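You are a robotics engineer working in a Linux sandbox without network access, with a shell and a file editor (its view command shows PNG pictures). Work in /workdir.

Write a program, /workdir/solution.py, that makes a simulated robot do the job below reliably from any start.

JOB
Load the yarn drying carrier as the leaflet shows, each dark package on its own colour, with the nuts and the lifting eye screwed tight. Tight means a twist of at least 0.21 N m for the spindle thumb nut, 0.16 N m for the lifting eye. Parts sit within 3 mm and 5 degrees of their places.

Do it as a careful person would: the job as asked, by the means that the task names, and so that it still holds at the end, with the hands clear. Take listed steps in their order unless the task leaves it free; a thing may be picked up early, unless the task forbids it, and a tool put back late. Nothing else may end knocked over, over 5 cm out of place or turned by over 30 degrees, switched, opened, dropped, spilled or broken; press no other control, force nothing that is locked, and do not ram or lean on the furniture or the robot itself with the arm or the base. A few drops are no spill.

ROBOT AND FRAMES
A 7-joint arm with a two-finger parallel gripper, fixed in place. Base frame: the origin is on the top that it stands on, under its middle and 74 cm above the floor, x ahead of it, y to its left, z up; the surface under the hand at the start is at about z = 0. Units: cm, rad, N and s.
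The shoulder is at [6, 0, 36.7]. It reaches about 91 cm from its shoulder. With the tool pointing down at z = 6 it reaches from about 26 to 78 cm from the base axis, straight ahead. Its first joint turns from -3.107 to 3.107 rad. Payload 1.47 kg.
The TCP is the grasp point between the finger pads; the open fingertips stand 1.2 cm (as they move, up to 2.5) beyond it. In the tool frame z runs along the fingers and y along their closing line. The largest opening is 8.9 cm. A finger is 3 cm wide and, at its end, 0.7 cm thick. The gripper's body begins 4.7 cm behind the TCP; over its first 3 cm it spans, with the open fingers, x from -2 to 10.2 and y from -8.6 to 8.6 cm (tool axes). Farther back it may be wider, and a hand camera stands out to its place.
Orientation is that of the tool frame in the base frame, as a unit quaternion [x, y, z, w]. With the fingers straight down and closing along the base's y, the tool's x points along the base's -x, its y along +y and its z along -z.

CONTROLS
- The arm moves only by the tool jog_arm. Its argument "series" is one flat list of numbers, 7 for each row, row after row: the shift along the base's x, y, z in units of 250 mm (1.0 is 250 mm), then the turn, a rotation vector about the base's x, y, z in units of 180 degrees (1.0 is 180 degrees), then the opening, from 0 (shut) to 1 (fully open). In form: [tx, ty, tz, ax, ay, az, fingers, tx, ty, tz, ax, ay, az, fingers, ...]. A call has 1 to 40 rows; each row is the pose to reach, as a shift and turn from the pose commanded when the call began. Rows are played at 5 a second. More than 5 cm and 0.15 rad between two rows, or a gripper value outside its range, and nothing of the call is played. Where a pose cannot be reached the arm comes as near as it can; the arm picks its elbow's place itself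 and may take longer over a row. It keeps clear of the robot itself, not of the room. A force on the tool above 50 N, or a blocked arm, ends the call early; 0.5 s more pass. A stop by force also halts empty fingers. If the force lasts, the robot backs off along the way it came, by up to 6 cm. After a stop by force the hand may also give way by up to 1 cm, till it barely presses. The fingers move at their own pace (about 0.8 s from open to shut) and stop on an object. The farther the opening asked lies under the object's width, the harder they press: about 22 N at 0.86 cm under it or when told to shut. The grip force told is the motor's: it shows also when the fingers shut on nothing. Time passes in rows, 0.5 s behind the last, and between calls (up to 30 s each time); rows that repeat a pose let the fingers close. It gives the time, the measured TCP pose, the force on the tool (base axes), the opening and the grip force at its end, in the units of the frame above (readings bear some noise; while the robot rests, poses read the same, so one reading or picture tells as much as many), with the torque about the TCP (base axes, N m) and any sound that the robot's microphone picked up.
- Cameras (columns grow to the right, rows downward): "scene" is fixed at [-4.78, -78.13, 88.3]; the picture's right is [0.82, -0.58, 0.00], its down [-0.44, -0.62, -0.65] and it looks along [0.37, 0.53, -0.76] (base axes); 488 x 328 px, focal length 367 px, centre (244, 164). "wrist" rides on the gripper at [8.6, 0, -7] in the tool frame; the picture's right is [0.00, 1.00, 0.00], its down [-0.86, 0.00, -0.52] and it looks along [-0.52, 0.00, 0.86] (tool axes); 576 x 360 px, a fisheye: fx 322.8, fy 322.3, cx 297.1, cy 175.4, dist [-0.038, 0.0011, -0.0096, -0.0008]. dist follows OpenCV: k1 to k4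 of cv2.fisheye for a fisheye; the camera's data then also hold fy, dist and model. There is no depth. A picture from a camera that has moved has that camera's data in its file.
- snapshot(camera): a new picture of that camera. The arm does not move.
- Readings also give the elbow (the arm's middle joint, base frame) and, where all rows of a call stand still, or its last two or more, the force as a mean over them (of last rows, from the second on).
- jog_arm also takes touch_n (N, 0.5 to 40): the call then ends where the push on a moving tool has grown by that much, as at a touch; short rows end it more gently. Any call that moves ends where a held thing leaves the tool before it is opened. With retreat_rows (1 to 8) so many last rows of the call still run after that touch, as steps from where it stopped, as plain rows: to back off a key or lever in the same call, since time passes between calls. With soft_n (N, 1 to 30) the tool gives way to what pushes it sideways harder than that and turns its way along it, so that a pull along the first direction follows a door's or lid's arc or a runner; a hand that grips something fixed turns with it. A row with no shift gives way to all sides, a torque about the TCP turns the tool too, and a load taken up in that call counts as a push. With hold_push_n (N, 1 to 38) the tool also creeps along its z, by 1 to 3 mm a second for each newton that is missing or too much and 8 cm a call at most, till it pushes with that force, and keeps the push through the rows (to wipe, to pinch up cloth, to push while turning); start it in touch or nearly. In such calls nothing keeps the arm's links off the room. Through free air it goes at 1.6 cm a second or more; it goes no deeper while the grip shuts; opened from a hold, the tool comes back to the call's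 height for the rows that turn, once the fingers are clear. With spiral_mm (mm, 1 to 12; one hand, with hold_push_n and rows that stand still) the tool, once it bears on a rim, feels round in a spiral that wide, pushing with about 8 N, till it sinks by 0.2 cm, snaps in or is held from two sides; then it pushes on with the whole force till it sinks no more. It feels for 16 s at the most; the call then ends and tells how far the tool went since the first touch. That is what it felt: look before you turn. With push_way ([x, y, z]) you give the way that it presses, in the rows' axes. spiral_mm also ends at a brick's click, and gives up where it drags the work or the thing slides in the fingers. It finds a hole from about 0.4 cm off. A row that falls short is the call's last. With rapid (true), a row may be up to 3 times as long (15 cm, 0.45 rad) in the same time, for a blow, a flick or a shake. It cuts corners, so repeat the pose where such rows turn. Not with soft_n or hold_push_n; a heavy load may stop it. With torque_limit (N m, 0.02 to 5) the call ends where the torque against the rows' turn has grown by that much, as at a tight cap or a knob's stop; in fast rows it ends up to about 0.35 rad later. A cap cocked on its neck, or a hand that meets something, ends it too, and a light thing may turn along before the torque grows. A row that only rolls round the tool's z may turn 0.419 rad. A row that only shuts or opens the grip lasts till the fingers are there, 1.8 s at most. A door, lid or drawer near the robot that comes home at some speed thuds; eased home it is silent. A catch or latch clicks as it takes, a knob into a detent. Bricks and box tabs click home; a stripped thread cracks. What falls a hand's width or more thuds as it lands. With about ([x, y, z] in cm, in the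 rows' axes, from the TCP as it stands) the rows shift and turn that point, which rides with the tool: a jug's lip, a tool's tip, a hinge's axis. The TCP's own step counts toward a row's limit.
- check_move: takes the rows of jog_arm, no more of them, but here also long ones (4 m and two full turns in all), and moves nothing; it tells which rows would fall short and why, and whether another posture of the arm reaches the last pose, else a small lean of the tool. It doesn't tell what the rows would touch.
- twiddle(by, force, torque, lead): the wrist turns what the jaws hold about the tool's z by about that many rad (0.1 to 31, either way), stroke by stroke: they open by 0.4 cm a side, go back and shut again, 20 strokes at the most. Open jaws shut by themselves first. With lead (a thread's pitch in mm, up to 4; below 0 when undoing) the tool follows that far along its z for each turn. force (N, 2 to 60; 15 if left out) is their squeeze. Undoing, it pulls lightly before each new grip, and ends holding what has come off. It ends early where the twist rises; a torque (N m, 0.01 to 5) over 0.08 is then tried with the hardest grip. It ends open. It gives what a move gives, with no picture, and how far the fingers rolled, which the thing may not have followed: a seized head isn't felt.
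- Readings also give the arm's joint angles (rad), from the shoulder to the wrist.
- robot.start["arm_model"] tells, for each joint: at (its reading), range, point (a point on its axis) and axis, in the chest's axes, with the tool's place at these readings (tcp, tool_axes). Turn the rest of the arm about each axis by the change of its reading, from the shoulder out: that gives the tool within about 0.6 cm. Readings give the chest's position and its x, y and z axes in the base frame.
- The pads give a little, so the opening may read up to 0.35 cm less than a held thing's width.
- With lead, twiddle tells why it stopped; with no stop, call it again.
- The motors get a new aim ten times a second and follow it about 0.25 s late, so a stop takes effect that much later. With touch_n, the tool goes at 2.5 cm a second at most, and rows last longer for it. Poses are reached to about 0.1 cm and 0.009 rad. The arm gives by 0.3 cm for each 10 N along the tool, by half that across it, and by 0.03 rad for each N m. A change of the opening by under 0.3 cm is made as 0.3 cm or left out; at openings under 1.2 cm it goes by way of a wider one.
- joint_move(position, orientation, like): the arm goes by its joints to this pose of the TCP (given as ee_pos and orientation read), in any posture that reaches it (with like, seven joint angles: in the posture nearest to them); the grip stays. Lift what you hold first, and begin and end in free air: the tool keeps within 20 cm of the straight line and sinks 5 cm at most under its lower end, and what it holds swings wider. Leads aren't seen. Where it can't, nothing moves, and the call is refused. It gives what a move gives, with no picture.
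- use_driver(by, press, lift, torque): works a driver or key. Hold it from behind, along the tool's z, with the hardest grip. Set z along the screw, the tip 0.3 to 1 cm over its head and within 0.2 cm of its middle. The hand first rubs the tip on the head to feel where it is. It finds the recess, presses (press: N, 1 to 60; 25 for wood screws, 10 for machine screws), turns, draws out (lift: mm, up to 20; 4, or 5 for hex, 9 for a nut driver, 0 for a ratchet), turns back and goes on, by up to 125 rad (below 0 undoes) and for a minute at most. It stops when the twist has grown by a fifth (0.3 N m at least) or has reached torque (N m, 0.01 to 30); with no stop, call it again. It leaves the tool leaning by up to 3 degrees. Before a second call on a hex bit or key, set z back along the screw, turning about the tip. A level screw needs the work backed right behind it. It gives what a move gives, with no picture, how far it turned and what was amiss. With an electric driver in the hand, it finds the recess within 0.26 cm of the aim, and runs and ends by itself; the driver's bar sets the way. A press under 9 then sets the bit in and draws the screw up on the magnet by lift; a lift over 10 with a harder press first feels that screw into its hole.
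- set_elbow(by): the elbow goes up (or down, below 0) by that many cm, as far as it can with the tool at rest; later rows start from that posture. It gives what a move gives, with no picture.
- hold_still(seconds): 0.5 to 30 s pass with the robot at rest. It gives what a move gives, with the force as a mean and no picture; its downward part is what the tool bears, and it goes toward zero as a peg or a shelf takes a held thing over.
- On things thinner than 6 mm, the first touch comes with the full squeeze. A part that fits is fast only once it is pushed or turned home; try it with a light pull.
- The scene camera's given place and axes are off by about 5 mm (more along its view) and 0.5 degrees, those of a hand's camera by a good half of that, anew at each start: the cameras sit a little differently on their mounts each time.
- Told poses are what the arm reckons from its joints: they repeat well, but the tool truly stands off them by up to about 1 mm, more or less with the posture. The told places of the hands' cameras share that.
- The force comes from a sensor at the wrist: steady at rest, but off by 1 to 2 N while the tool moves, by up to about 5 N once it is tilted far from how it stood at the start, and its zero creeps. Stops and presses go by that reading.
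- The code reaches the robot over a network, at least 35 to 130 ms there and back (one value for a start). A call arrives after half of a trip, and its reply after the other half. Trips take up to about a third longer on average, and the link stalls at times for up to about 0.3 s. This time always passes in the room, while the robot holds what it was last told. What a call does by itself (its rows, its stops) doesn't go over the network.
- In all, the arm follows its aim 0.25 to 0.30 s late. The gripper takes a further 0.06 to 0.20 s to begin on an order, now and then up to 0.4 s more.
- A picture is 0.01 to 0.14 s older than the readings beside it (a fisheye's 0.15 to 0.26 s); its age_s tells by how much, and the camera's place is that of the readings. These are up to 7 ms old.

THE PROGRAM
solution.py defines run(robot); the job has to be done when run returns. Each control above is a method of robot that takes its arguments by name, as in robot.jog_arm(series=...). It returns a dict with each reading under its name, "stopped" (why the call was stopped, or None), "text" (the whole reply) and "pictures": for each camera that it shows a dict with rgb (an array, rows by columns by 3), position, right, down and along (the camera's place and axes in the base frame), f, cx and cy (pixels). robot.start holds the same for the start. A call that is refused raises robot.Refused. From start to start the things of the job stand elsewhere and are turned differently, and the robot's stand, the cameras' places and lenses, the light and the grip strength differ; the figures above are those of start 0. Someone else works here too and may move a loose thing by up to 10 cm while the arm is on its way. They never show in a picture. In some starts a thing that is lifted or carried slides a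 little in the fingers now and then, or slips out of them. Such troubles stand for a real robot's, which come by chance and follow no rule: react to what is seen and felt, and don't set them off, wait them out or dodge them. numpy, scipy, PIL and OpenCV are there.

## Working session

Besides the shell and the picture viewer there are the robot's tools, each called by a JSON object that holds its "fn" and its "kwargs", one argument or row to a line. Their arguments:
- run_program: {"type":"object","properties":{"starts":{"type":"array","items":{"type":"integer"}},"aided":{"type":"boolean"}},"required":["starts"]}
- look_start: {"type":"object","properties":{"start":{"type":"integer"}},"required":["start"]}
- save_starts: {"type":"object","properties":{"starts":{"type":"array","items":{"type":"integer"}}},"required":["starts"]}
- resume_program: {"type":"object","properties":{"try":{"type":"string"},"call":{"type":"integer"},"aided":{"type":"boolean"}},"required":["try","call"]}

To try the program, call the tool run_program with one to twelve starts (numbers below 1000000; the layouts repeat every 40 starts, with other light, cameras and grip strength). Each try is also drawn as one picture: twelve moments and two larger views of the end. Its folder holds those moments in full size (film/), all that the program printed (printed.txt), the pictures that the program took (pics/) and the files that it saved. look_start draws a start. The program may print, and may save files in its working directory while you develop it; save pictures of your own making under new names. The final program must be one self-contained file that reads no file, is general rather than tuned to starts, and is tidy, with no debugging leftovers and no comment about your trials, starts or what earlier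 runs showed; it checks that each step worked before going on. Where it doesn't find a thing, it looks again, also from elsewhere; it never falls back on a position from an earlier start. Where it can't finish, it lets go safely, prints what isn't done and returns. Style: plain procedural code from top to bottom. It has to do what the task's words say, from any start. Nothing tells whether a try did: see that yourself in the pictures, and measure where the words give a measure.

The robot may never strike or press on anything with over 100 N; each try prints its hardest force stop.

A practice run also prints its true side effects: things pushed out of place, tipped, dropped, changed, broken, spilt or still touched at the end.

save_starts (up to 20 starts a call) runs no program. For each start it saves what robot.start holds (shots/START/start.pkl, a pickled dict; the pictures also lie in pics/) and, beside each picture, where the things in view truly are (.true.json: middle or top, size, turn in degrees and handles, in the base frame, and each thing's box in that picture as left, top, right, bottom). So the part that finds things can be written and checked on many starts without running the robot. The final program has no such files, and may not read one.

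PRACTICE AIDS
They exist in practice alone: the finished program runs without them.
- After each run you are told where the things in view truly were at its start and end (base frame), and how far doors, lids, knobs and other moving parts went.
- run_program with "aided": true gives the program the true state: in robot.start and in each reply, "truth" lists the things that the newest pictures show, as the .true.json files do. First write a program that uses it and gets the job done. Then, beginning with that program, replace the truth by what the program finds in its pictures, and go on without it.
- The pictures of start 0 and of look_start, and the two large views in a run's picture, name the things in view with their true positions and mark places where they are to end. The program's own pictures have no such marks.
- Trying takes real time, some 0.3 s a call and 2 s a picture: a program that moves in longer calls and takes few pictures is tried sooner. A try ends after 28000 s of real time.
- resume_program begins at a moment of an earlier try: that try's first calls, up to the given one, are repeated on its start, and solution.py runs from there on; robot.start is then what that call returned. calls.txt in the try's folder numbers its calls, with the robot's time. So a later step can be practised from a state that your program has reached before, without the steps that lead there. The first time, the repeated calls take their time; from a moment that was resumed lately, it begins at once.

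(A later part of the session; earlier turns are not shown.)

```bash
cd /workdir; cat dev/k0.py dev/k1.py dev/k3.py
```

```text
"""Load the yarn drying carrier. Lengths are in cm and angles in rad, in the base frame."""
import cv2
import numpy as np
from scipy.optimize import least_squares
from scipy.spatial.transform import Rotation

UP = np.array([0.0, 0.0, 1.0])

# ---------------------------------------------------------------- the arm's shape

SHOULDER = np.array([6.0, 0.0, 36.7])
LIMITS = np.array([[-3.054, 3.054], [-2.025, 2.059], [-3.054, 3.054], [-0.052, 3.159],
                   [-3.054, 3.054], [-1.658, 3.107], [-3.054, 3.054]])
# Balls that fill the links: link, x, y, z, radius.
ARM_BALLS = np.array([
    [0, 0, 0, 0, 6.5], [0, 0, 4, 0, 6.0],
    [1, 0, 8, 0, 5.2], [1, 0, 7.5, 6, 5.2], [1, 0, 4, 11, 5.2], [1, 0, 0, 16, 4.6],
    [2, 0, 0, -7, 4.5], [2, 4, -1.5, -1, 4.8],
    [3, 0, -6.5, 0, 4.5], [3, -4, -6, 4, 4.3], [3, -7.75, -3, 9, 4.2], [3, -7.75, 0, 15, 4.0],
    [4, 0, 0, -14, 3.9], [4, 0, -1.5, -9.5, 3.8], [4, 0, -3, -5, 3.6], [4, 0, -3, 0, 3.8],
    [5, 0, 2, 0, 4.0], [5, -4, 1.5, 0, 4.0], [5, -7.6, 0, 0, 4.2], [5, -7.6, 0, 4.5, 4.0]])
# Balls that fill the gripper's body and the camera, in the tool frame: x, y, z, radius.
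HAND_BALLS = np.array([
    [0, 0, -16.5, 4.0], [0, 1.8, -13, 3.7], [0, -1.8, -13, 3.7], [0, 2.2, -10, 3.3], [0, -2.2, -10, 3.3],
    [0, 0, -7.3, 2.7], [0, 2.8, -7.3, 2.7], [0, -2.8, -7.3, 2.7], [-4.4, 0, -10, 2.3],
    [4.2, 0, -12, 1.3], [6.6, 0, -10.2, 1.2], [9.3, 0, -8.1, 1.9]])
STAND_LOW, STAND_HIGH = np.array([-13.5, -13.5, 0.0]), np.array([13.5, 22.0, 9.7])
# Upright posts: x, y, radius, top.
ROBOT_POSTS = np.array([[6, 0, 6.2, 34], [6, 0, 7.6, 12], [-10.5, 15.5, 5.5, 150]])


def rz(a):
    c, s, o = np.cos(a), np.sin(a), np.zeros(np.shape(a))
    return np.stack([c, -s, o, s, c, o, o, o, o + 1], -1).reshape(o.shape + (3, 3))


def ry(a):
    c, s, o = np.cos(a), np.sin(a), np.zeros(np.shape(a))
    return np.stack([c, o, s, o, o + 1, o, -s, o, c], -1).reshape(o.shape + (3, 3))


def wrap(a):
    return (a + np.pi) % (2 * np.pi) - np.pi


def length(v):
    return np.linalg.norm(v, axis=-1)


def unit(v):
    return v / (length(v)[..., None] + 1e-12)


def placed(balls, place, turn):
    return np.column_stack([place + balls[:, :3] @ turn.T, balls[:, 3]])


def pointing_down(yaw, tilt=0.0):
    """Tool axes with the camera toward yaw; a tilt above 0 raises the camera's side."""
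    return rz(yaw + np.pi) @ ry(np.pi + tilt)


def finger_reach(width):
    """How far the fingertips stand beyond the TCP at an opening."""
    return np.sqrt(5.5 ** 2 - (width / 2 - 0.95) ** 2) - 3.04


def frames(q):
    """The axes and origins of the seven links, the TCP and the tool's axes at joint angles q."""
    axes = [rz(q[..., 0])]
    for i in range(1, 7):
        axes.append(axes[-1] @ (ry if i % 2 else rz)(q[..., i]))
    upper = SHOULDER + axes[1] @ [0, 0, 29.3]
    elbow = upper + axes[2] @ [5.25, 0, 0]
    wrist = elbow + axes[3] @ [-7.75, 0, 34.25]
    flange = wrist + axes[5] @ [-7.6, 0, 9.7]
    shoulder = np.broadcast_to(SHOULDER, wrist.shape)
    origins = [shoulder, shoulder, upper, elbow, wrist, wrist, flange]
    return np.stack(axes, -3), np.stack(origins, -2), flange + axes[6] @ [0, 0, 15.0], axes[6] * [-1, -1, 1]


def postures(places, turns, step=0.2):
    """Joint angles for each of the tool poses, over the last joint's range, and the pose that each belongs to."""
    last = np.arange(-2.9, 2.91, step)
    index, q7 = np.repeat(np.arange(len(places)), len(last)), np.tile(last, len(places))
    link6 = (turns[index] * [-1, -1, 1]) @ rz(-q7)
    wrist = places[index] - 15.0 * turns[index, :, 2] - link6 @ [-7.6, 0, 9.7] - SHOULDER
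    a, b = np.hypot(5.25, 29.3), np.hypot(7.75, 34.25)
    bend = (length(wrist) ** 2 - a * a - b * b) / (2 * a * b)
    q4 = np.arccos(np.clip(bend, -1, 1)) + np.arctan2(5.25, 29.3) + np.arctan2(7.75, 34.25)
    in4 = [-7.75, 0, 34.25] + np.einsum("nji,j->ni", ry(q4), [5.25, 0, 29.3])
    in6 = np.einsum("nji,nj->ni", link6, wrist)
    lean = in4[:, 2] / np.hypot(in6[:, 0], in6[:, 2])
    found = []
    for side in (1, -1):
        q6 = side * np.arccos(np.clip(lean, -1, 1)) - np.arctan2(in6[:, 0], in6[:, 2])
        in5 = np.einsum("nij,nj->ni", ry(q6), in6)
        q5 = np.arctan2(in4[:, 1], in4[:, 0]) - np.arctan2(in5[:, 1], in5[:, 0])
        link3 = link6 @ ry(-q6) @ rz(-q5) @ ry(-q4)
        for sign in (1, -1):
            q1 = np.arctan2(sign * link3[:, 1, 2], sign * link3[:, 0, 2])
            q2 = sign * np.arccos(np.clip(link3[:, 2, 2], -1, 1))
            q3 = np.arctan2(sign * link3[:, 2, 1], -sign * link3[:, 2, 0])
            found.append(np.stack([q1, q2, q3, q4, wrap(q5), wrap(q6), q7], 1))
    q = np.concatenate(found)
    good = np.tile((abs(bend) < 0.985) & (abs(lean) < 1), 4) & (joint_room(q) > 0.05)
    return q[good], np.tile(index, 4)[good]


def joint_room(q):
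    return np.minimum(q - LIMITS[:, 0], LIMITS[:, 1] - q).min(-1)


def follow(q, places, turns):
    """The postures that jogging leads to from q over a short way: the joints move as little as they can."""
    for _ in range(3):
        axes, origins, tcp, tool = frames(q)
        hinges = np.stack([axes[:, i, :, 2 - i % 2] for i in range(7)], 1)
        jac = np.concatenate([np.cross(hinges, tcp[:, None] - origins) / 100, hinges], 2)
        miss = np.concatenate([(places - tcp) / 100, np.cross(tool, turns, axis=1).sum(2) / 2], 1)
        gram = jac.transpose(0, 2, 1) @ jac + 1e-5 * np.eye(6)
        q = q + (jac @ np.linalg.solve(gram, miss[..., None]))[..., 0]
    return q


def finger_balls(width):
    tip, half = finger_reach(width), width / 2
    side = [[x, half + 0.3, tip - 0.55, 0.55] for x in (-1.05, 0, 1.05)]
    side += [[x, half + 0.6, tip - z, 0.95] for x in (-0.75, 0.75) for z in (2.0, 3.5)]
    side += [[0, half + 2.4, tip - 5.0, 1.3], [0, half + 3.7, tip - 6.9, 1.4]]
    return np.concatenate([side, np.array(side) * [1, -1, 1, 1]])


def post_gaps(centres, radii, posts):
    """The least gap between balls and upright posts, for each posture."""
    side = np.hypot(centres[..., 0, None] - posts[:, 0], centres[..., 1, None] - posts[:, 1]) - posts[:, 2]
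    over = centres[..., 2, None] - posts[:, 3]
    gap = np.hypot(np.maximum(side, 0), np.maximum(over, 0)) + np.minimum(np.maximum(side, over), 0)
    return (gap.min(2) - radii).min(1)


def ball_gaps(centres, radii, one, other):
    return (length(centres[:, one, None] - centres[:, None, other]) - radii[one, None] - radii[other]).min((1, 2))


def clearances(q, width, posts, load=()):
    """For each posture the gap that the robot keeps to itself, and the gap to the table and the posts on it."""
    axes, origins, tcp, tool = frames(q)
    link = ARM_BALLS[:, 0].astype(int)
    hand = np.concatenate([HAND_BALLS, finger_balls(width), np.reshape(load, (-1, 4))])
    centres = np.concatenate([origins[:, link] + np.einsum("nkij,kj->nki", axes[:, link], ARM_BALLS[:, 1:4]),
                              tcp[:, None] + hand[:, :3] @ tool.transpose(0, 2, 1)], 1)
    radii = np.concatenate([ARM_BALLS[:, 4], hand[:, 3]])
    link = np.concatenate([link, np.full(len(HAND_BALLS), 6), np.full(len(hand) - len(HAND_BALLS), 7)])
    moving = link >= 2
    beside = length(np.maximum(np.maximum(STAND_LOW - centres, centres - STAND_HIGH), 0)) - radii
    own = np.min([beside.min(1), post_gaps(centres[:, moving], radii[moving], ROBOT_POSTS),
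                  post_gaps(centres[:, link == 1], radii[link == 1], ROBOT_POSTS[2:]),
                  ball_gaps(centres, radii, link >= 4, link <= 1),
                  ball_gaps(centres, radii, link >= 6, (link == 2) | (link == 3))], 0)
    floor = (centres[..., 2] - radii)[:, link < 7].min(1) - 1.3
    return own, np.minimum(floor, post_gaps(centres[:, moving], radii[moving], posts))


def strain(q, width, posts, load=()):
    """A cost for each posture: 0 with room on all sides, over 100 where it is not to be used."""
    own, room = clearances(q, width, posts, load)
    joints = joint_room(q)
    cost = np.maximum(2.5 - own, 0) + 1.5 * np.maximum(2.0 - room, 0) + 6 * np.maximum(0.3 - joints, 0)
    return cost + 100 * ((own < 0.4) | (room < 0.15) | (joints < 0.06))


def sweep(q, places, turns, width, posts, load=()):
    """Jog each posture through rows of poses; gives the last postures and the worst cost on the way."""
    worst = np.zeros(len(q))
    for place, turn in zip(places, turns):
        moved = follow(q, place, turn)
        jerk = abs(moved - q).max(1)
        worst = np.maximum(worst, strain(moved, width, posts, load) + 100 * (jerk > 0.6) + 5 * np.maximum(jerk - 0.3, 0))
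        q = moved
    return q, worst


def gate(places, height):
    """Where the way to a place leaves the travelling height: above it, but within easy reach."""
    out = places[..., :2] - SHOULDER[:2]
    spot = SHOULDER[:2] + unit(out) * np.clip(length(out), 25, 58)[..., None]
    return np.concatenate([spot, np.full(spot.shape[:-1] + (1,), float(height))], -1)


def approaches(now, places, turns, costs, width, posts, load=(), rise=8.0, back=0.0, height=34.0):
    """Ways to one of the tool poses from a gate, the best first. Each passes a pose over it, from where the hand looks."""
    q, index = postures(places, turns)
    if not len(q):
        return []
    habit = costs[index] + 0.25 * abs(q - now).max(1) + 0.25 * abs(q[:, 2]) + 0.25 * abs(q[:, 4])
    likely = np.argsort(habit)[:6000]
    q, index, habit = q[likely], index[likely], habit[likely]
    final = strain(q, width, posts)
    order = np.argsort(habit + final)
    order = order[final[order] < 100]
    order = np.concatenate([order[:60], order[60::max(1, len(order) // 120)]])
    if not len(order):
        return []
    q, index, habit, final = q[order], index[order], habit[order], final[order]
    over = places[index] + rise * UP - back * unit(turns[index, :, 0] * [1, 1, 0])
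    top = gate(over, max(height, over[:, 2].max()))
    way = [places[index] + s * (over - places[index]) for s in np.linspace(0, 1, int(rise / 3) + 2)[1:]]
    way += [over + s * (top - over) for s in np.linspace(0, 1, int(length(top - over).max() / 3.5) + 2)[1:]]
    high, worst = sweep(q, way, [turns[index]] * len(way), width, posts, load)
    cost = habit + (final + worst) / 2
    return [dict(place=places[index[i]], turn=turns[index[i]], over=over[i], gate=top[i], q=q[i], high=high[i],
                 cost=cost[i], index=index[i]) for i in np.argsort(cost) if worst[i] < 100]

# ---------------------------------------------------------------- moving

NOW = {}  # the latest readings, the opening last asked for, and the correction of the hand camera


def note(reply):
    NOW.update(place=np.array(reply["ee_pos"]), turn=Rotation.from_quat(reply["orientation"]).as_matrix(),
               q=np.array(reply["joint angles"]), width=reply["width"], force=np.array(reply["wrist_force"]))
    return reply


def rows_through(stops, width, stride):
    """Rows that lead from the present pose through the stops, each a place and the tool's axes."""
    rows, place, turn = [], NOW["place"], NOW["turn"]
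    for next_place, next_turn in stops:
        swing = Rotation.from_matrix(next_turn @ turn.T).as_rotvec()
        count = int(max(length(next_place - place) / stride, length(swing) / 0.13)) + 1
        for s in np.arange(1, count + 1) / count:
            turned = Rotation.from_rotvec(s * swing) * Rotation.from_matrix(turn @ NOW["turn"].T)
            rows += [*(place + s * (next_place - place) - NOW["place"]) / 25, *turned.as_rotvec() / np.pi, width / 8.9]
        place, turn = next_place, next_turn
    return [float(x) for x in rows]


def in_reach(robot, stops):
    return "fall short" not in robot.check_move(series=rows_through(stops, NOW["opening"], 4.0))["text"]


def jog(robot, stops, width=None, stride=4.0, **options):
    """Move through the stops; tells whether the last one was reached without a stop."""
    NOW["opening"] = NOW["opening"] if width is None else min(width, 8.9)
    reply = note(robot.jog_arm(series=rows_through(stops, NOW["opening"], stride), **options))
    return not reply["stopped"] and length(NOW["place"] - stops[-1][0]) < 0.5


def set_fingers(robot, width):
    NOW["opening"] = min(width, 8.9)
    note(robot.jog_arm(series=[0.0] * 6 + [float(NOW["opening"] / 8.9)]))


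def line_costs(starts, goals, posts, load):
    """The worst cost on straight joint-space lines; a tool that sinks or swings wide is ruled out too."""
    s = np.linspace(0, 1, 17)[1:-1, None, None]
    q = starts + s * (goals - starts)
    a, b, tcp = frames(starts)[2], frames(goals)[2], frames(q)[2]
    astray = (tcp[..., 2] < np.minimum(a[:, 2], b[:, 2]) - 4) | (length(tcp - a - s * (b - a)) > 19)
    return (strain(q.reshape(-1, 7), NOW["width"], posts, load).reshape(astray.shape) + 100 * astray).max(0)


def swing_to(robot, q, splits=2):
    """Go to a posture by the joints; a move that is refused is tried in halves."""
    _, _, place, turn = frames(q)
    try:
        reply = note(robot.joint_move(position=place.tolist(), like=q.tolist(),
                                      orientation=Rotation.from_matrix(turn).as_quat().tolist()))
    except robot.Refused:
        return splits > 0 and swing_to(robot, (NOW["q"] + q) / 2, splits - 1) and swing_to(robot, q, splits - 1)
    return not reply["stopped"] and length(NOW["place"] - place) < 1.0


def travel(robot, goal, posts, load=()):
    """Go by the joints to a posture at travelling height, straight or by way of a posture in between."""
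    if line_costs(NOW["q"][None], goal[None], posts, load)[0] < 100 and swing_to(robot, goal):
        return True
    spread = np.random.default_rng(0).normal(size=(150, 7)) * [0.5, 0.35, 0.5, 0.4, 0.5, 0.4, 0.5]
    vias = (NOW["q"] + goal) / 2 + [0, 0, 0, -0.3, 0, 0, 0] + spread
    low = min(NOW["place"][2], frames(goal)[2][2])
    vias = vias[(strain(vias, NOW["width"], posts, load) < 1) & (frames(vias)[2][:, 2] > low)]
    if not len(vias):
        return False
    here, there = np.tile(NOW["q"], (len(vias), 1)), np.tile(goal, (len(vias), 1))
    cost = line_costs(here, vias, posts, load) + line_costs(vias, there, posts, load)
    cost += abs(vias - here).max(1) + abs(vias - there).max(1)
    return any(swing_to(robot, vias[i]) and swing_to(robot, goal) for i in np.argsort(cost)[:3] if cost[i] < 100)


def snap(robot):
    """A picture from the hand at rest, with the balls that hide things in it."""
    note(robot.hold_still(seconds=0.5))
    pic = robot.snapshot(camera="wrist")["pictures"]["wrist"]
    pic = dict(pic, **{key: np.array(pic[key], float) for key in ("position", "right", "down", "along")})
    return dict(pic, hiders=placed(finger_balls(NOW["width"]) + [0, 0, 0, 0.2], NOW["place"], NOW["turn"]))


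def view(robot, target, side, posts):
    """Bring the hand camera high over a spot of the table, looking straight down; side picks the way round."""
    out = np.subtract(target[:2], SHOULDER[:2])
    yaws = np.arctan2(out[1], out[0]) + side * np.array([1.2, 1.5, 0.9, 2.0, 0.4])
    turns = pointing_down(yaws, 0.545)
    spots = [*(SHOULDER[:2] + unit(out) * np.clip(length(out), 30, 62)), 45] - rz(yaws) @ [6, 0, 0]
    q, index = postures(spots - turns @ [8.6, 0, -7], turns, 0.1)
    if not len(q):
        return False
    cost = strain(q, NOW["width"], posts) + 0.5 * index + 0.2 * abs(q - NOW["q"]).max(1) + 0.5 * abs(q[:, 2])
    return any(travel(robot, q[i], posts) for i in np.argsort(cost)[:12:4] if cost[i] < 100)
```

```bash
cd /workdir; cat dev/k2.py dev/k2b.py
```

```text
# ---------------------------------------------------------------- seeing

CAMERA = {"mount": np.zeros(6), "white": np.full(3, 180.0)}  # both are measured on the first pictures
# Colours: least and greatest hue in degrees, saturation, and brightness against the table's.
COLOURS = {"red": (345, 371, 0.45, 1, 0.2, 9), "pink": (305, 348, 0.17, 0.55, 0.3, 9), "orange": (12, 36, 0.45, 1, 0.3, 9),
           "yellow": (38, 64, 0.45, 1, 0.3, 9), "brass": (20, 60, 0.25, 1, 0.25, 9), "green": (105, 162, 0.35, 1, 0.15, 9),
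           "blue": (216, 250, 0.52, 1, 0.15, 9), "white": (0, 360, 0, 0.16, 0.4, 9), "steel": (0, 360, 0, 0.27, 0.3, 9),
           "dark": (0, 360, 0, 0.45, 0, 0.48), "core": (0, 360, 0, 0.4, 0, 0.68), "tray": (190, 222, 0.17, 0.5, 0.4, 9),
           "green ring": (105, 162, 0.13, 1, 0.15, 9), "blue ring": (216, 255, 0.13, 1, 0.15, 9),
           "red ring": (340, 375, 0.13, 1, 0.2, 9), "table": (0, 360, 0, 0.12, 0.8, 1.3)}


def camera(pic, mount=None):
    mount = CAMERA["mount"] if mount is None else mount
    axes = np.array([pic["right"], pic["down"], pic["along"]])
    return pic["position"] + mount[:3] @ axes, cv2.Rodrigues(mount[3:])[0] @ axes


def bent(pic, angle):
    return 1 + sum(k * angle ** (2 * i + 2) for i, k in enumerate(pic["dist"]))


def project(pic, points, mount=None):
    eye, axes = camera(pic, mount)
    v = (points - eye) @ axes.T
    off = np.hypot(v[..., 0], v[..., 1]) + 1e-9
    angle = np.minimum(np.arctan2(off, v[..., 2]), 1.35)
    return v[..., :2] * (angle * bent(pic, angle) / off)[..., None] * [pic["f"], pic["fy"]] + [pic["cx"], pic["cy"]]


def rays(pic, pixels):
    flat = (pixels - np.array([pic["cx"], pic["cy"]])) / [pic["f"], pic["fy"]]
    angle = length(flat)
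    for _ in range(8):
        angle = length(flat) / bent(pic, angle)
    return np.concatenate([unit(flat) * np.sin(angle)[..., None], np.cos(angle)[..., None]], -1) @ camera(pic)[1]


def sample(pic, pixels):
    """Colours at a table of pixels, with the table top as white."""
    u, v = np.moveaxis(pixels.astype(np.float32), -1, 0)
    colours = cv2.remap(pic["rgb"].astype(np.float32), u, v, cv2.INTER_LINEAR, borderMode=cv2.BORDER_REPLICATE)
    return colours / CAMERA["white"].astype(np.float32)


def table_colour(pics):
    pixels = np.concatenate([pic["rgb"][::4, ::4].reshape(-1, 3) for pic in pics]).astype(float)
    bright = pixels.mean(1) > np.percentile(pixels.mean(1), 55)
    return np.median(pixels[bright & (np.ptp(pixels, axis=1) < 0.25 * pixels.max(1))], 0)


def coloured(colours, name):
    hue, sat, bright = np.moveaxis(cv2.cvtColor(colours, cv2.COLOR_RGB2HSV), -1, 0)
    h0, h1, s0, s1, b0, b1 = COLOURS[name]
    return ((hue - h0) % 360 <= h1 - h0) & (sat >= s0) & (sat <= s1) & (bright >= b0) & (bright <= b1)


def in_sight(pic, points):
    """Which points lie in the picture and not behind the fingers or the balls listed as hiding things."""
    pixels, eye = project(pic, points), camera(pic)[0]
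    inside = ((pixels > 3) & (pixels < np.array(pic["rgb"].shape[1::-1]) - 4)).all(-1)
    balls = pic["hiders"]
    way, far = unit(points - eye), length(points - eye)
    along = way @ (balls[:, :3] - eye).T
    behind = (length(balls[:, :3] - eye) ** 2 - along ** 2 < balls[:, 3] ** 2) & (along < far[..., None])
    return inside & ~behind.any(-1)


def masked(pic, balls):
    return dict(pic, hiders=np.concatenate([pic["hiders"], np.reshape(balls, (-1, 4))]))


def around(centre, radius, count=32):
    angle = np.arange(count) * 2 * np.pi / count
    return centre + radius * np.stack([np.cos(angle), np.sin(angle), 0 * angle], -1)


def share(pic, points, name):
    """The share of the visible points that have a colour."""
    seen = in_sight(pic, points)
    return (coloured(sample(pic, project(pic, points)[None]), name)[0] & seen).sum() / max(seen.sum(), len(seen) / 2)


def busy(pic, points):
    """How much of an edge lies at each of a table of points, from 0 to 1."""
    smooth = cv2.GaussianBlur(np.sqrt(pic["rgb"] / CAMERA["white"] + 0.05).astype(np.float32), (0, 0), 0.9)
    slope = length(np.concatenate([cv2.Sobel(smooth, -1, *d) for d in ((1, 0), (0, 1))], 2))
    u, v = np.moveaxis(project(pic, points).astype(np.float32), -1, 0)
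    return np.clip(cv2.remap(slope, u, v, cv2.INTER_LINEAR) / 0.15 - 0.5, 0, 1)


def plan_view(pic, centre, half, step):
    """The picture as a map of the level plane through centre, and the place of each of its pixels."""
    ticks = np.arange(-half, half, step)
    grid = centre + np.stack([*np.meshgrid(ticks, ticks), np.zeros((len(ticks),) * 2)], -1)
    return sample(pic, project(pic, grid)), grid


def circles(pic, z, radii):
    """Places on the level z round which edges of all these radii run, the clearest first."""
    eye, axes = camera(pic)
    depth = eye[2] - z
    step = np.clip(depth / 330, 0.06, 0.13)
    view, grid = plan_view(pic, eye + axes[2] * depth / -axes[2, 2], min(1.3 * depth, 50), step)
    view = cv2.GaussianBlur(view, (0, 0), 0.8)
    gx, gy = cv2.Sobel(view, -1, 1, 0) / 8, cv2.Sobel(view, -1, 0, 1) / 8
    power = (gx * gx + gy * gy).sum(2) + 0.0004
    field = (gx * gx - gy * gy).sum(2) / power, 2 * (gx * gy).sum(2) / power
    ticks = np.arange(-int(max(radii) / step) - 3, int(max(radii) / step) + 4)
    x, y = np.meshgrid(ticks, ticks)
    bands = [np.exp(-(np.hypot(x, y) - r / step) ** 2 / 2) for r in radii]
    band, angle = sum(b / b.sum() for b in bands) / len(radii), 2 * np.arctan2(y, x)
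    score = sum(cv2.filter2D(f, -1, (band * wave(angle)).astype(np.float32)) for f, wave in zip(field, (np.cos, np.sin)))
    peak = (score > 0.36) & (score >= cv2.dilate(score, np.ones((15, 15))))
    return [(grid[peak][i], score[peak][i]) for i in np.argsort(-score[peak])[:40]]


def rim(radius, z, side=0, tube=0.0, count=40):
    """Edge rows for a circle: point, tangent, outward direction, rounding, and the side that shows it (0: both)."""
    out = around(np.zeros(3), 1.0, count)
    return np.column_stack([radius * out + z * UP, np.cross(UP, out), out, np.full(count, tube), np.full(count, side)])


def flanks(radius, low, high, count):
    """Edge rows for the two outlines of a cylinder."""
    return np.array([[0, 0, z, *UP, 0, 0, 0, s * radius, 0] for z in np.linspace(low, high, count) for s in (1, -1)])


def edge_points(pic, model, place, turn):
    """Where a part's edges lie as seen in a picture, their tangents, and which of them face the camera."""
    points, tangent, out = (model[:, i:i + 3] @ turn.swapaxes(-1, -2) for i in (0, 3, 6))
    way = place + points - camera(pic)[0]
    across = unit(np.cross(tangent, way))
    across *= np.where((across * out).sum(-1) < 0, -1, 1)[..., None]
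    return place + points + across * model[:, 9:10], tangent, model[:, 10] * (way * out).sum(-1) <= 0


def edge_share(pic, model, places, turns, gap=1.0):
    """For each of many poses of a part, how much of its outline lies on edges in the picture."""
    points, tangent, facing = edge_points(pic, model, places[..., None, :], turns)
    pixels, seen = project(pic, points), facing & in_sight(pic, points)
    normal = gap * unit(project(pic, points + 0.05 * tangent) - pixels)[..., ::-1] * [-1, 1]
    step = length(np.sqrt(sample(pic, pixels + normal) + 0.05) - np.sqrt(sample(pic, pixels - normal) + 0.05))
    return (step / (step + 0.06) * seen).sum(1) / np.maximum(seen.sum(1), len(model) / 3)


def match_edges(pic, model, place, turn, window):
    """Search across each predicted edge; gives the rows seen, the edges' pixels, normals and strengths."""
    points, tangent, facing = edge_points(pic, model, place, turn)
    rows = np.flatnonzero(facing & in_sight(pic, points))
    if len(rows) < 4:
        return rows[:0], np.zeros((0, 2)), np.zeros((0, 2)), np.zeros(0)
    pixels = project(pic, points[rows])
    along = unit(project(pic, points[rows] + 0.05 * tangent[rows]) - pixels)
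    normal = along[:, ::-1] * [-1, 1]
    steps = np.arange(-2 * window - 2, 2 * window + 2.01, 0.5)
    line = pixels[:, None] + steps[:, None] * normal[:, None]
    colours = np.sqrt(sum(sample(pic, line + s * along[:, None]) for s in (-1, 0, 1)) / 3 + 0.05)
    slope = length(cv2.GaussianBlur(colours[:, 2:] - colours[:, :-2], (5, 1), 1.0))
    ridge = (slope[:, 1:-1] >= slope[:, :-2]) & (slope[:, 1:-1] >= slope[:, 2:])
    best = np.argmax(ridge * slope[:, 1:-1] * np.exp(-(steps[2:-2] / window) ** 2 / 2), 1) + 1
    before, top, after = (slope[np.arange(len(rows)), best + k] for k in (-1, 0, 1))
    shift = steps[best + 1] + np.clip(0.25 * (after - before) / (2 * top - before - after + 1e-9), -0.5, 0.5)
    return rows, pixels + shift[:, None] * normal, normal, np.clip(top / 0.05, 0, 1)


def fit(pics, model, place, turn, give, windows=(3, 2, 1.2)):
    """Lay a part's edges on the pictures. give: how far it may be off along the base's axes and about its own.

    Gives the place, the axes, and the share of the edges in sight that were found where they belong."""
    give = np.maximum(give, 1e-4)

    def pose(x):
        return place + x[:3] * give[:3], turn @ cv2.Rodrigues(x[3:] * give[3:])[0]

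    def misses(x):
        return np.concatenate([((project(pic, edge_points(pic, model[rows], *pose(x))[0]) - pixels) * normal).sum(1)
                               for pic, (rows, pixels, normal, _) in zip(pics, matches)])

    x = np.zeros(6)
    for window in windows:
        matches = [match_edges(pic, model, *pose(x), window) for pic in pics]
        strength = np.concatenate([m[3] for m in matches])
        if len(strength) < 12:
            return place, turn, 0.0
        for _ in range(4):
            miss = misses(x)
            jac = np.stack([(misses(x + d) - miss) / 1e-3 for d in 1e-3 * np.eye(6)], 1)
            weight = strength / (1 + (2 * miss / window) ** 2) ** 2
            x = x - np.linalg.solve(jac.T * weight @ jac + np.eye(6), jac.T * weight @ miss + x)
    return *pose(x), (strength * np.exp(-misses(x) ** 2 / 2)).mean()


def shifted(model, by):
    return model + np.concatenate([by, np.zeros(8)])


# The lifting eye, about the middle of its ring: z runs up the rod, y through the ring.
RING_Z = 17.85  # over the rod's foot
RING = np.array([[np.sin(a), 0, np.cos(a)] for a in np.linspace(-2.5, 2.5, 22)])
RING_EDGES = np.concatenate([np.column_stack([1.61 * RING, np.cross([0, 1, 0], RING), RING, np.full(22, tube), np.zeros(22)])
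                             for tube in (0.48, -0.48)] + [rim(0.78, -2.85, 1, count=16)])
ROD_EDGES = np.concatenate([flanks(0.56, -13, -4, 4), flanks(0.86, -17.2, -15, 3), rim(0.9, -14.35, 1, count=24),
                            rim(0.6, -14.25, 1, count=16), rim(0.87, -RING_Z, 1, count=24)])
# Each kind of part, about its foot: its size, its middle, the edges that it shows, and the radii of those on its top.
SHAPES = {
    "package": dict(height=5.8, radius=2.85, middle=2.9, tops=[1.6], edges=np.concatenate([
        rim(1.62, 5.8, -1), rim(1.6, 5.46, 1), rim(0.82, 5.64, count=24), rim(2.35, 4.93, -1, 0.5), rim(2.3, 1.15, 1, 0.5),
        flanks(2.85, 1.5, 4.5, 8)])),
    "spacer": dict(height=1.2, radius=2.43, middle=0.6, tops=[2.4, 0.9], edges=np.concatenate([
        rim(2.4, 1.2, -1), rim(0.87, 1.05, count=30), rim(2.4, 0.05, 1)])),
    "plate": dict(height=1.2, radius=2.62, middle=0.6, tops=[2.55, 1.35, 0.8], edges=np.concatenate([
        rim(2.3, 0.57, -1, 0.3), rim(1.36, 1.2, count=30), rim(0.85, 1.16, count=30), rim(2.3, 0.3, 1, 0.3)])),
    "nut": dict(height=1.7, radius=1.55, middle=0.85, tops=[0.65], edges=np.concatenate([rim(0.65, 1.7), rim(0.4, 1.7, count=24)])),
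    "seat": dict(height=0.0, radius=3.4, middle=0.0, tops=[3.4, 2.0], edges=np.concatenate([rim(3.4, 0), rim(2.0, 0, count=30)])),
    "eye": dict(height=RING_Z + 2.1, radius=2.1, middle=RING_Z, tops=[], edges=shifted(RING_EDGES, RING_Z * UP))}
DISC_Z, SEAT_Z = 2.7, 3.0  # the carrier's top with the rings on it, and the bosses that bear the packages
DARK, PALE = ("green", "blue", "red"), ("yellow", "white", "pink")  # by spindle, counter-clockwise from above


def recognise(pic, kind, top):
    """The name of the part whose top is centred there, if the colours round it suit the kind."""
    if kind == "package":
        shares = {name: share(pic, around(top - 0.4 * UP, 2.25), name) for name in DARK + PALE}
        name = max(shares, key=shares.get)
        return name if shares[name] > 0.55 and share(pic, around(top, 1.3), "core") > 0.6 else None
    if kind == "seat":
        shares = {name: share(pic, around(top, 2.7), name + " ring") for name in DARK}
        name = max(shares, key=shares.get)
        return name if shares[name] > 0.55 and share(pic, around(top, 3.9), name + " ring") < 0.4 else None
    bands = {"spacer": [(1.3, "orange"), (2.0, "orange")], "plate": [(1.1, "steel"), (2.0, "steel")],
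             "nut": [(0.5, "brass"), (1.05, "dark")]}[kind]
    return kind if min(share(pic, around(top, radius), name) for radius, name in bands) > 0.5 else None


def sightings(pic, kind, floor):
    """The upright parts of one kind that stand at about that height in a picture."""
    shape, found = SHAPES[kind], []
    for top, score in circles(pic, floor + shape["height"], shape["tops"]):
        name = recognise(pic, kind, top)
        if name:
            place, _, quality = fit([pic], shape["edges"], top - shape["height"] * UP, np.eye(3), [1, 1, 0.3, 0, 0, 0])
            if quality > 0.6:
                found.append(dict(kind=kind, name=name, place=place, merit=score * (quality - 0.5), pic=pic,
                                  pixel=project(pic, place + shape["height"] * UP)))
    return found


def grouped(found):
    """The sightings of each part put together, the best seen part first."""
    groups = []
    for one in sorted(found, key=lambda s: -s["merit"]):
        same = [g for g in groups if (g[0]["kind"], g[0]["name"]) == (one["kind"], one["name"])
                and length(g[0]["place"] - one["place"]) < 2.4]
        if same:
            same[0].append(one)
        else:
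            groups.append([one])
    return sorted(groups, key=lambda g: -sum(s["merit"] for s in g))


def calibrate(groups):
    """Find how the camera sits on its mount, so that the sightings of each part agree."""
    groups = [g for g in groups if len(g) > 1 and sum(s["merit"] for s in g) > 0.3]
    tops = np.array([g[0]["place"] + SHAPES[g[0]["kind"]]["height"] * UP for g in groups]).reshape(-1, 3)
    seat = np.array([g[0]["kind"] == "seat" for g in groups], bool)
    levels = np.array([SHAPES[g[0]["kind"]]["height"] for g in groups]) + np.where(seat, DISC_Z, 0.4)
    spread = np.array([0.3] * 3 + [0.006] * 3)

    def misses(x):
        points = x[6:].reshape(-1, 3)
        off = [project(s["pic"], p, x[:6] * spread) - s["pixel"] for g, p in zip(groups, points) for s in g]
        return np.concatenate([np.ravel(off) / 0.5, x[:6] / 2, (points[:, 2] - levels) / np.where(seat, 0.05, 0.4)])

    first = np.concatenate([CAMERA["mount"] / spread, tops.ravel()])
    CAMERA["mount"] = least_squares(misses, first, loss="soft_l1", max_nfev=25).x[:6] * spread


def locate(group):
    """The place of a part that its sightings agree on."""
    height = SHAPES[group[0]["kind"]]["height"]
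    lhs, rhs = np.diag([0, 0, 0.03]), 0.03 * (group[0]["place"][2] + height) * UP
    for one in group:
        eye, ray = camera(one["pic"])[0], rays(one["pic"], one["pixel"])
        across = (np.eye(3) - np.outer(ray, ray)) * one["merit"] * (60 / length(one["place"] - eye)) ** 2
        lhs, rhs = lhs + across, rhs + across @ eye
    return np.linalg.solve(lhs, rhs) - height * UP


def blobs(pic, name, least, most):
    """Rays to the patches of one colour, and the angle that each spans."""
    mask = coloured(pic["rgb"].astype(np.float32) / CAMERA["white"].astype(np.float32), name)
    _, _, stats, middles = cv2.connectedComponentsWithStats(mask.astype(np.uint8))
    keep = (stats[:, 4] > least) & (stats[:, 4] < most)
    return rays(pic, middles[keep]), stats[keep, 2:4].max(1) / pic["f"]


def crossings(pics, name, small, large):
    """Points above the table where patches of that colour and size are seen from two sides, the best agreed first."""
    lines = [(camera(pic)[0], ray, span) for pic in pics for ray, span in zip(*blobs(pic, name, 25, 20000))]
    points = []
    for i, (a, u, span) in enumerate(lines):
        for b, v, other_span in lines[:i]:
            if length(a - b) > 4 and u @ v < 0.99:
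                s, t = np.linalg.lstsq(np.column_stack([u, -v]), b - a, rcond=None)[0]
                if length(a + s * u - b - t * v) < 0.9 and all(small < w < large for w in (s * span, t * other_span)):
                    points.append((a + s * u + b + t * v) / 2)
    points, found = np.array([p for p in points if 0 < p[2] < 23]).reshape(-1, 3), []
    while len(points) and len(found) < 8:
        near = length(points[:, None] - points) < 1.5
        best = near[np.argmax(near.sum(1))]
        found.append(np.median(points[best], 0))
        points = points[~best]
    return found


def fit_eye(pics, place, turn, give, floor):
    """Lay the eye on the pictures: first its ring, then the way that its rod points, then all of it."""
    place, turn, _ = fit(pics, RING_EDGES, place, turn, give, (6, 4, 3, 2))
    steps = [np.linspace(-1.5 * g, 1.5 * g, 2 * int(g / 0.007) + 1) for g in give[3:5]]
    swings = np.stack([*np.meshgrid(*steps), np.zeros((len(steps[1]), len(steps[0])))], -1).reshape(-1, 3)
    turns = turn @ Rotation.from_rotvec(swings).as_matrix()
    score = sum(edge_share(pic, ROD_EDGES, place, turns) for pic in pics) - (place[2] - RING_Z * turns[:, 2, 2] < floor)
    return fit(pics, np.concatenate([RING_EDGES, ROD_EDGES]), place, turns[np.argmax(score)], give, (2, 1.5, 1.2))


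def eye_in(pics):
    """The lifting eye, standing, leaning or lying, or None."""
    yellow = np.concatenate([1.61 * RING, [[x, 0, -2.5] for x in (-0.4, 0, 0.4)] * 2])
    bare = np.concatenate([2.8 * RING[::2], [[0, 0, 0]] * 4, [[0, 0, -4.4]] * 2])
    headings, rolls = (g.ravel() for g in np.meshgrid(np.arange(36) * np.pi / 18, np.arange(12) * np.pi / 12))
    rings = []
    for point in crossings(pics, "yellow", 3.0, 8.0):
        lean = 0.0 if point[2] > 16.3 else np.arccos((point[2] - 1.4) / 16.5)
        turns = rz(headings) @ ry(lean) @ rz(rolls)
        places = point + 0.4 * turns[:, :, 2]
        seen = sorted((pic for pic in pics if in_sight(pic, point[None])[0]), key=lambda pic: length(pic["position"] - point))[:5]
        score = sum(sign * coloured(sample(pic, project(pic, places[:, None] + spots @ turns.transpose(0, 2, 1))), "yellow").mean(1)
                    for pic in seen for sign, spots in ((1, yellow), (-1, bare))) / max(len(seen), 1)
        give = [1, 1, 1] + [0.15 if lean else 0.02] * 2 + [0.3]
        for i in np.argsort(-score)[:4] if seen else []:
            if score[i] > 0.25:
                place, turn, quality = fit(seen, RING_EDGES, places[i], turns[i], give, (6, 4, 3, 2, 1.2))
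                rings.append((quality + score[i], place, turn, seen, give))
    if not rings:
        return None
    _, place, turn, seen, give = max(rings, key=lambda ring: ring[0])
    place, turn, quality = fit_eye(seen, place, turn, give, 0.6 if turn[2, 2] < 0.5 else -0.6)
    if quality < 0.42 or place[2] < 0:
        return None
    return dict(kind="eye", name="eye", place=place - RING_Z * turn[:, 2], turn=turn, pics=seen)
```

```bash
cd /workdir; cat dev/k4.py dev/k6.py
```

```text
# ---------------------------------------------------------------- what is on the table

# The leaflet's steps in their order: the spindle (3 is the centre stud), and the part's kind and name.
STEPS = [(index, kind, names[index] if names else kind)
         for kind, names in (("package", DARK), ("spacer", ()), ("package", PALE), ("plate", ()), ("nut", ()))
         for index in range(3)] + [(3, "eye", "eye")]
SPINDLES, TIPS = np.vstack([around(np.zeros(3), 6.5, 3), np.zeros(3)]), (18.3, 18.3, 18.3, 4.0)
YAWS = np.arange(24) * np.pi / 12
PARTS = []  # the loose parts: kind, name, the place of the foot, axes, and the pictures that show them best
SPOTS = []  # free places to put something down
CARRIER = {}  # its place and axes
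STACKS = ([], [], [], [])  # the kinds of the parts on each spindle, from below


def spindle(index, z=0.0):
    return CARRIER["place"] + CARRIER["turn"] @ SPINDLES[index] + z * UP


def stack_top(kinds):
    return SEAT_Z + sum(SHAPES[kind]["height"] for kind in kinds)


def middle(part):
    return part["place"] + SHAPES[part["kind"]]["middle"] * part["turn"][:, 2]


def standing(part):
    return part["turn"][2, 2] > 0.5


def balls_of(part):
    if part["kind"] == "eye":
        balls = [[*p, 0.6] for p in 1.61 * RING[::3]] + [[0, 0, z, 1.0] for z in np.linspace(-16.75, -2.75, 8)]
        return placed(np.array(balls), middle(part), part["turn"])
    return np.array([[*middle(part), SHAPES[part["kind"]]["radius"]]])


def posts_of(part):
    if part["kind"] == "eye":
        return [[x, y, r + 0.4, z + r] for x, y, z, r in balls_of(part)]
    shape, upright = SHAPES[part["kind"]], abs(part["turn"][2, 2])
    lean, (x, y, z) = np.sqrt(max(1 - upright ** 2, 0)), middle(part)
    return [[x, y, np.hypot(shape["radius"], lean * shape["height"] / 2), z + upright * shape["height"] / 2 + lean * shape["radius"]]]


def obstacles(but_part=None, but_spindle=None):
    """All that stands on the table, as upright posts."""
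    posts = [[*ROBOT_POSTS[0, :2], 1, 1]] + [post for part in PARTS if part is not but_part for post in posts_of(part)]
    if CARRIER:
        posts.append([*CARRIER["place"][:2], 10.5, SEAT_Z])
        for i in set(range(3)) - {but_spindle}:
            posts += [[*spindle(i)[:2], 2.85, stack_top(STACKS[i][:4])], [*spindle(i)[:2], 1.55 if "nut" in STACKS[i] else 0.75, TIPS[i] + 0.4]]
        if STACKS[3] and but_spindle != 3:
            posts.append([*spindle(3)[:2], 2.1, stack_top(STACKS[3]) + 0.6])
    return np.array(posts)


def stack_balls():
    return [[*spindle(i, z), 2.7] for i in range(3) if STACKS[i] for z in np.arange(4.5, stack_top(STACKS[i][:4]) - 1.4, 1.35)]


def spindle_edges(index):
    """The edges at the top of a spindle and of what is on it, about the spindle's axis."""
    kinds = STACKS[index]
    edges = [shifted(SHAPES[kinds[-1]]["edges"], stack_top(kinds[:-1]) * UP) if kinds else rim(2.0, DISC_Z)]
    if len(kinds) < 3:
        edges.append(flanks(0.75, stack_top(kinds) + 1, 16.0, 12))
    edges.append(flanks(0.4, 17.3, 18.1, 4) if len(kinds) < 5 else shifted(SHAPES["plate"]["edges"], stack_top(kinds[:3]) * UP)[:40])
    return np.concatenate(edges)


def fit_carrier(pics, place, turn):
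    edges = [rim(10.5, DISC_Z, -1, count=60)]
    edges += [shifted(np.concatenate([rim(3.4, DISC_Z, count=60), spindle_edges(i)]), SPINDLES[i]) for i in range(3)]
    return fit(pics, np.concatenate(edges), place, turn, [1, 1, 0, 0, 0, 0.1], (5, 3, 2, 1.2))


def table_grid(step, z):
    ticks = np.arange(-90, 100, step)
    return np.stack([*np.meshgrid(ticks, ticks), np.full((len(ticks),) * 2, z)], -1)


def well_seen(pic, grid):
    cells = length(grid - camera(pic)[0]) < 56
    cells[cells] = in_sight(pic, grid[cells])
    return cells


def find_carrier(pics):
    """Look for three coloured rings that lie as the carrier's do; tells whether they were found."""
    grid, guesses = table_grid(0.5, DISC_Z), []
    hits, views = np.zeros((3,) + grid.shape[:2], np.float32), np.full(grid.shape[:2], 0.5, np.float32)
    for pic in pics:
        colours, seen = sample(pic, project(pic, grid)), well_seen(pic, grid)
        hits += [coloured(colours, name + " ring") & seen for name in DARK]
        views += seen
    reach = np.hypot(*np.meshgrid(*[np.arange(-10, 11) / 2] * 2))
    band, margin = (reach > 2.1) & (reach < 3.3), reach > 4.2
    rings = [cv2.filter2D(h / views, -1, band / band.sum() - margin / margin.sum() / 2) for h in hits]
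    for yaw in np.arange(48) * np.pi / 24:
        steps = np.round(SPINDLES @ rz(yaw).T * 2).astype(int)
        score = np.min([np.roll(ring, (-dy, -dx), (0, 1)) for ring, (dx, dy, _) in zip(rings, steps)], 0)
        guesses.append((score.max(), grid.reshape(-1, 3)[score.argmax()] * [1, 1, 0], rz(yaw)))
    fits = [fit_carrier(pics, place, turn) for _, place, turn in sorted(guesses, key=lambda g: -g[0])[:3]]
    place, turn, quality = max(fits, key=lambda f: f[2])
    if quality > 0.4:
        CARRIER.update(place=place, turn=turn)
    return quality > 0.4


def plain(pic, points):
    """Which of a table of points show bare table or tray."""
    colours = sample(pic, project(pic, points))
    return (busy(pic, points) < 0.3) & (coloured(colours, "tray") | coloured(colours, "table"))


def free_spots(pics):
    """Bare places within easy reach, clear of the carrier but not far from it, the best first."""
    grid = table_grid(0.3, 0.25)
    seen = [well_seen(pic, grid) for pic in pics]
    bare = sum(plain(pic, grid) & cells for pic, cells in zip(pics, seen))
    room = 0.3 * cv2.distanceTransform((bare > 0.6 * sum(seen) + 0.5).astype(np.uint8), cv2.DIST_L2, 5)
    apart, out = length(grid - CARRIER["place"]), length((grid - SHOULDER)[..., :2])
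    merit = (20 + np.minimum(room, 5.5) - 0.08 * abs(out - 46) - 0.12 * apart) * (room > 3.6) * (apart > 22) * (out > 28) * (out < 66)
    spots = []
    while len(spots) < 6 and merit.max() > 0:
        spots.append(grid.reshape(-1, 3)[merit.argmax()])
        merit[length(grid - spots[-1]) < 9] = 0
    return spots


def missing():
    """The names of the parts that are still to be loaded but have not been seen."""
    names = [name for _, _, name in STEPS[sum(map(len, STACKS)):]]
    for part in PARTS:
        if part["name"] in names:
            names.remove(part["name"])
    return names


def list_parts(pics, groups):
    PARTS.clear()
    for group in groups:
        kind, name = group[0]["kind"], group[0]["name"]
        if kind != "seat" and name in missing() and sum(one["merit"] for one in group) > 0.17:
            place = locate(group)
            floor = 0.5 * (share(group[0]["pic"], around(place, SHAPES[kind]["radius"] + 1.2), "tray") > 0.4)
            if abs(place[2] - floor) < 0.35:
                place[2] = floor
            steepest = min(group, key=lambda one: length((camera(one["pic"])[0] - place)[:2]) - 20 * one["merit"])
            PARTS.append(dict(kind=kind, name=name, place=place, turn=np.eye(3), pics=[steepest["pic"]]))
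    eye = eye_in(pics)
    if eye:
        PARTS.append(eye)


def ring_of_views(radius, first, last, count):
    """Spots round the robot, out with the hand one way round and back with it the other way."""
    angles = np.linspace(first, last, count)
    return [(SHOULDER + rz(a) @ [radius, 0, 0], side) for side, some in ((-1, angles[::2]), (1, angles[::-2])) for a in some]


def pictures_from(robot, views):
    return [snap(robot) for target, side in views if view(robot, target, side, obstacles())]


def survey(robot):
    """Look the table over from above and list what is on it; looks from more places as long as something is missing."""
    pics, found, carrier_seen = [], [], False
    for views in (ring_of_views(45, -1.4, 1.2, 8), None, ring_of_views(62, -1.5, 1.4, 8), ring_of_views(30, -1.8, 1.8, 6)):
        if views is None:
            heaps = [[middle(p) for p in PARTS if (p["kind"] in ("package", "eye")) == large] for large in (False, True)]
            views = [(np.mean(heap, 0), side) for heap in heaps if heap for side in (1, -1)]
        elif carrier_seen and not missing():
            break
        fresh = pictures_from(robot, views)
        if not fresh:
            continue
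        if not pics and not any(STACKS):
            CAMERA["white"] = table_colour(fresh)
        pics += fresh
        carrier_seen = carrier_seen or (any(STACKS) and find_carrier(pics))
        found += [one for pic in fresh for kind in SHAPES if kind != "eye"
                  for one in sightings(masked(pic, stack_balls()), kind, DISC_Z if kind == "seat" else 0.4)]
        if not any(STACKS):
            calibrate(grouped(found))
            carrier_seen = find_carrier(pics)
        list_parts(pics, grouped(found))
    if carrier_seen:
        SPOTS[:] = free_spots(pics)
    return carrier_seen


def inspect_eye(robot, eye):
    """Look at the eye from four sides and place it anew; tells whether it is still about."""
    centre = middle(eye) if standing(eye) else eye["place"] + 7 * eye["turn"][:, 2]
    offsets = around(np.zeros(3), 9 if standing(eye) else 13, 4) @ rz(np.arctan2(eye["turn"][1, 2], eye["turn"][0, 2])).T
    pics = pictures_from(robot, [(centre + offset, side) for offset, side in zip(offsets, (1, 1, -1, -1))])
    seen = eye_in(pics)
    if seen:
        eye.update(seen)
        SPOTS[:] = (free_spots(pics)[:3] + SPOTS)[:6]
    return seen is not None


# ---------------------------------------------------------------- screwing

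PITCH = 0.125
# The opening that clears a part as the hand goes back, its width, the twist to end on, and the TCP's height once it is home.
SCREWS = {"nut": dict(opening=4.3, width=3.0, twist=0.32, grip=19.5), "eye": dict(opening=5.6, width=0.95, twist=0.26, grip=22.2)}


def roll_room(way, posts, width):
    """How far the hand can roll about the upright from here; way is 1 for tightening and -1 for undoing."""
    q = NOW["q"][None]
    for angle in np.arange(0.15, 6, 0.15):
        q = follow(q, NOW["place"][None], (rz(-way * angle) @ NOW["turn"])[None])
        if joint_room(q)[0] < 0.2 or min(clearances(q, width, posts))[0] < 0.8:
            return angle - 0.15
    return 5.85


def roll(robot, angle, goal, step=0.4, **options):
    """Roll the hand clockwise from above while it moves to a goal; gives how far it rolled and whether it was stopped."""
    before, turn, count = NOW["q"].copy(), NOW["turn"], int(abs(angle) / step) + 1
    rows = [[*s * (goal - NOW["place"]) / 25, 0, 0, -s * angle / np.pi, NOW["opening"] / 8.9] for s in np.arange(1, count + 1) / count]
    reply = note(robot.jog_arm(series=np.ravel(rows).tolist(), **options))
    rolled = -Rotation.from_matrix(NOW["turn"] @ turn.T).as_rotvec()[2]
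    guess = NOW["q"][6] - before[6] if reply["stopped"] else angle
    return guess + wrap(rolled - guess), bool(reply["stopped"])


def run_down(robot, index, goal):
    """Screw a part down stroke by stroke and tighten it; tells whether it twice withstood the full twist."""
    kind, posts = STACKS[index][-1], obstacles(but_spindle=index)
    screw, turned, home, proofs = SCREWS[kind], 0.0, False, 0
    while turned < 70:
        back = roll_room(-1, posts, screw["opening"])
        back = np.pi * (back >= np.pi) if kind == "eye" else back
        if back and (not home or roll_room(1, posts, screw["opening"]) < 1.0):
            set_fingers(robot, screw["opening"])
            roll(robot, -back, goal)
        set_fingers(robot, 0.0)
        stroke = min(roll_room(1, posts, screw["opening"]), 1.0 if home else 5.85)
        if abs(NOW["width"] - screw["width"]) > 0.45 or stroke < 0.1:
            return False
        sunk = np.array([*goal[:2], max(goal[2] - stroke * PITCH / (2 * np.pi), min(goal[2], screw["grip"]))])
        rolled, stopped = roll(robot, stroke, sunk, 0.05 if home else 0.25 if turned > 22 else 0.4, torque_limit=screw["twist"] if home else 0.14)
        goal, turned = goal + (sunk - goal) * rolled / stroke, turned + max(rolled, 0.3)
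        proofs = proofs + 1 if home and stopped else 0
        if proofs == 2:
            return True
        home = stopped or (home and stroke < 1.0)
    return False


def screw_on(robot, index):
    """Set the held nut or eye on its thread and screw it tight; tells whether it is tight in its place."""
    kind = HELD["kind"]
    if not hover(robot, index, stack_top(STACKS[index])):
        return False
    feel_to(robot, NOW["place"] - 1.2 * UP, 3, 0.2)
    note(robot.jog_arm(series=[0.0] * 35, hold_push_n=5, spiral_mm=3, push_way=[0, 0, -1]))
    if not still_holding() or held_pose()[0][2] > TIPS[index] - 0.25:
        return False
    part = dict(HELD, place=held_pose()[0], turn=rz(heading(NOW["turn"][:, 0])), pics=[])
    places, turns = (some[:2 if kind == "eye" else len(YAWS)] for some in grips(part)[:2])
    HELD.clear()
    STACKS[index].append(kind)
    set_fingers(robot, SCREWS[kind]["opening"])
    if NOW["turn"][2, 2] > -np.cos(0.03):
        rise(robot)
        ways = approaches(NOW["q"], places, turns, np.zeros(len(turns)), SCREWS[kind]["opening"], obstacles(but_spindle=index))
        way = go_to_gate(robot, ways, obstacles())
        if way is None or not (jog(robot, [(way["over"], way["turn"])]) and reach_down(robot, way["place"], way["turn"])):
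            return False
    jog(robot, [(places[0], level(-NOW["turn"][:, 2]).T @ NOW["turn"])])
    tight = run_down(robot, index, places[0])
    set_fingers(robot, SCREWS[kind]["opening"])
    return seated(robot, index, kind) and tight


# ---------------------------------------------------------------- the job

def fetch(robot, part):
    """Take a part so that it can be loaded; one that lies is first stood up on a free spot."""
    if part["kind"] == "eye" and not inspect_eye(robot, part):
        return False
    if standing(part):
        return take(robot, part)
    if not (take(robot, part) and put_down(robot)):
        return False
    part = PARTS[-1]
    return (part["kind"] != "eye" or inspect_eye(robot, part)) and standing(part) and take(robot, part)


def free_hand(robot):
    """Get the hand empty and up out of the way; tells whether it is empty."""
    if not still_holding():
        HELD.clear()
    rise(robot)
    if HELD and not put_down(robot) and still_holding():
        return False
    HELD.clear()
    set_fingers(robot, 8.9)
    return True


def do_step(robot, index, kind, name):
    """Load one part; after a setback the table is looked over anew and the step begins again."""
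    count = len(STACKS[index])
    for attempt in range(5):
        parts = [part for part in PARTS if part["name"] == name]
        if parts and fetch(robot, parts[attempt % len(parts)]) and (screw_on if kind in SCREWS else slip_on)(robot, index):
            return True
        if not free_hand(robot) or len(STACKS[index]) > count or not survey(robot):
            break
    return False


def run(robot):
    note(robot.start)
    NOW["opening"] = 8.9
    rise(robot)
    if not survey(robot):
        print("Not done: the carrier was not found, so nothing is loaded.")
        return
    for number, step in enumerate(STEPS):
        if not do_step(robot, *step):
            print("Not done:", ", ".join(name for _, _, name in STEPS[number:]))
            return
    print("The carrier is loaded and tight.")
```

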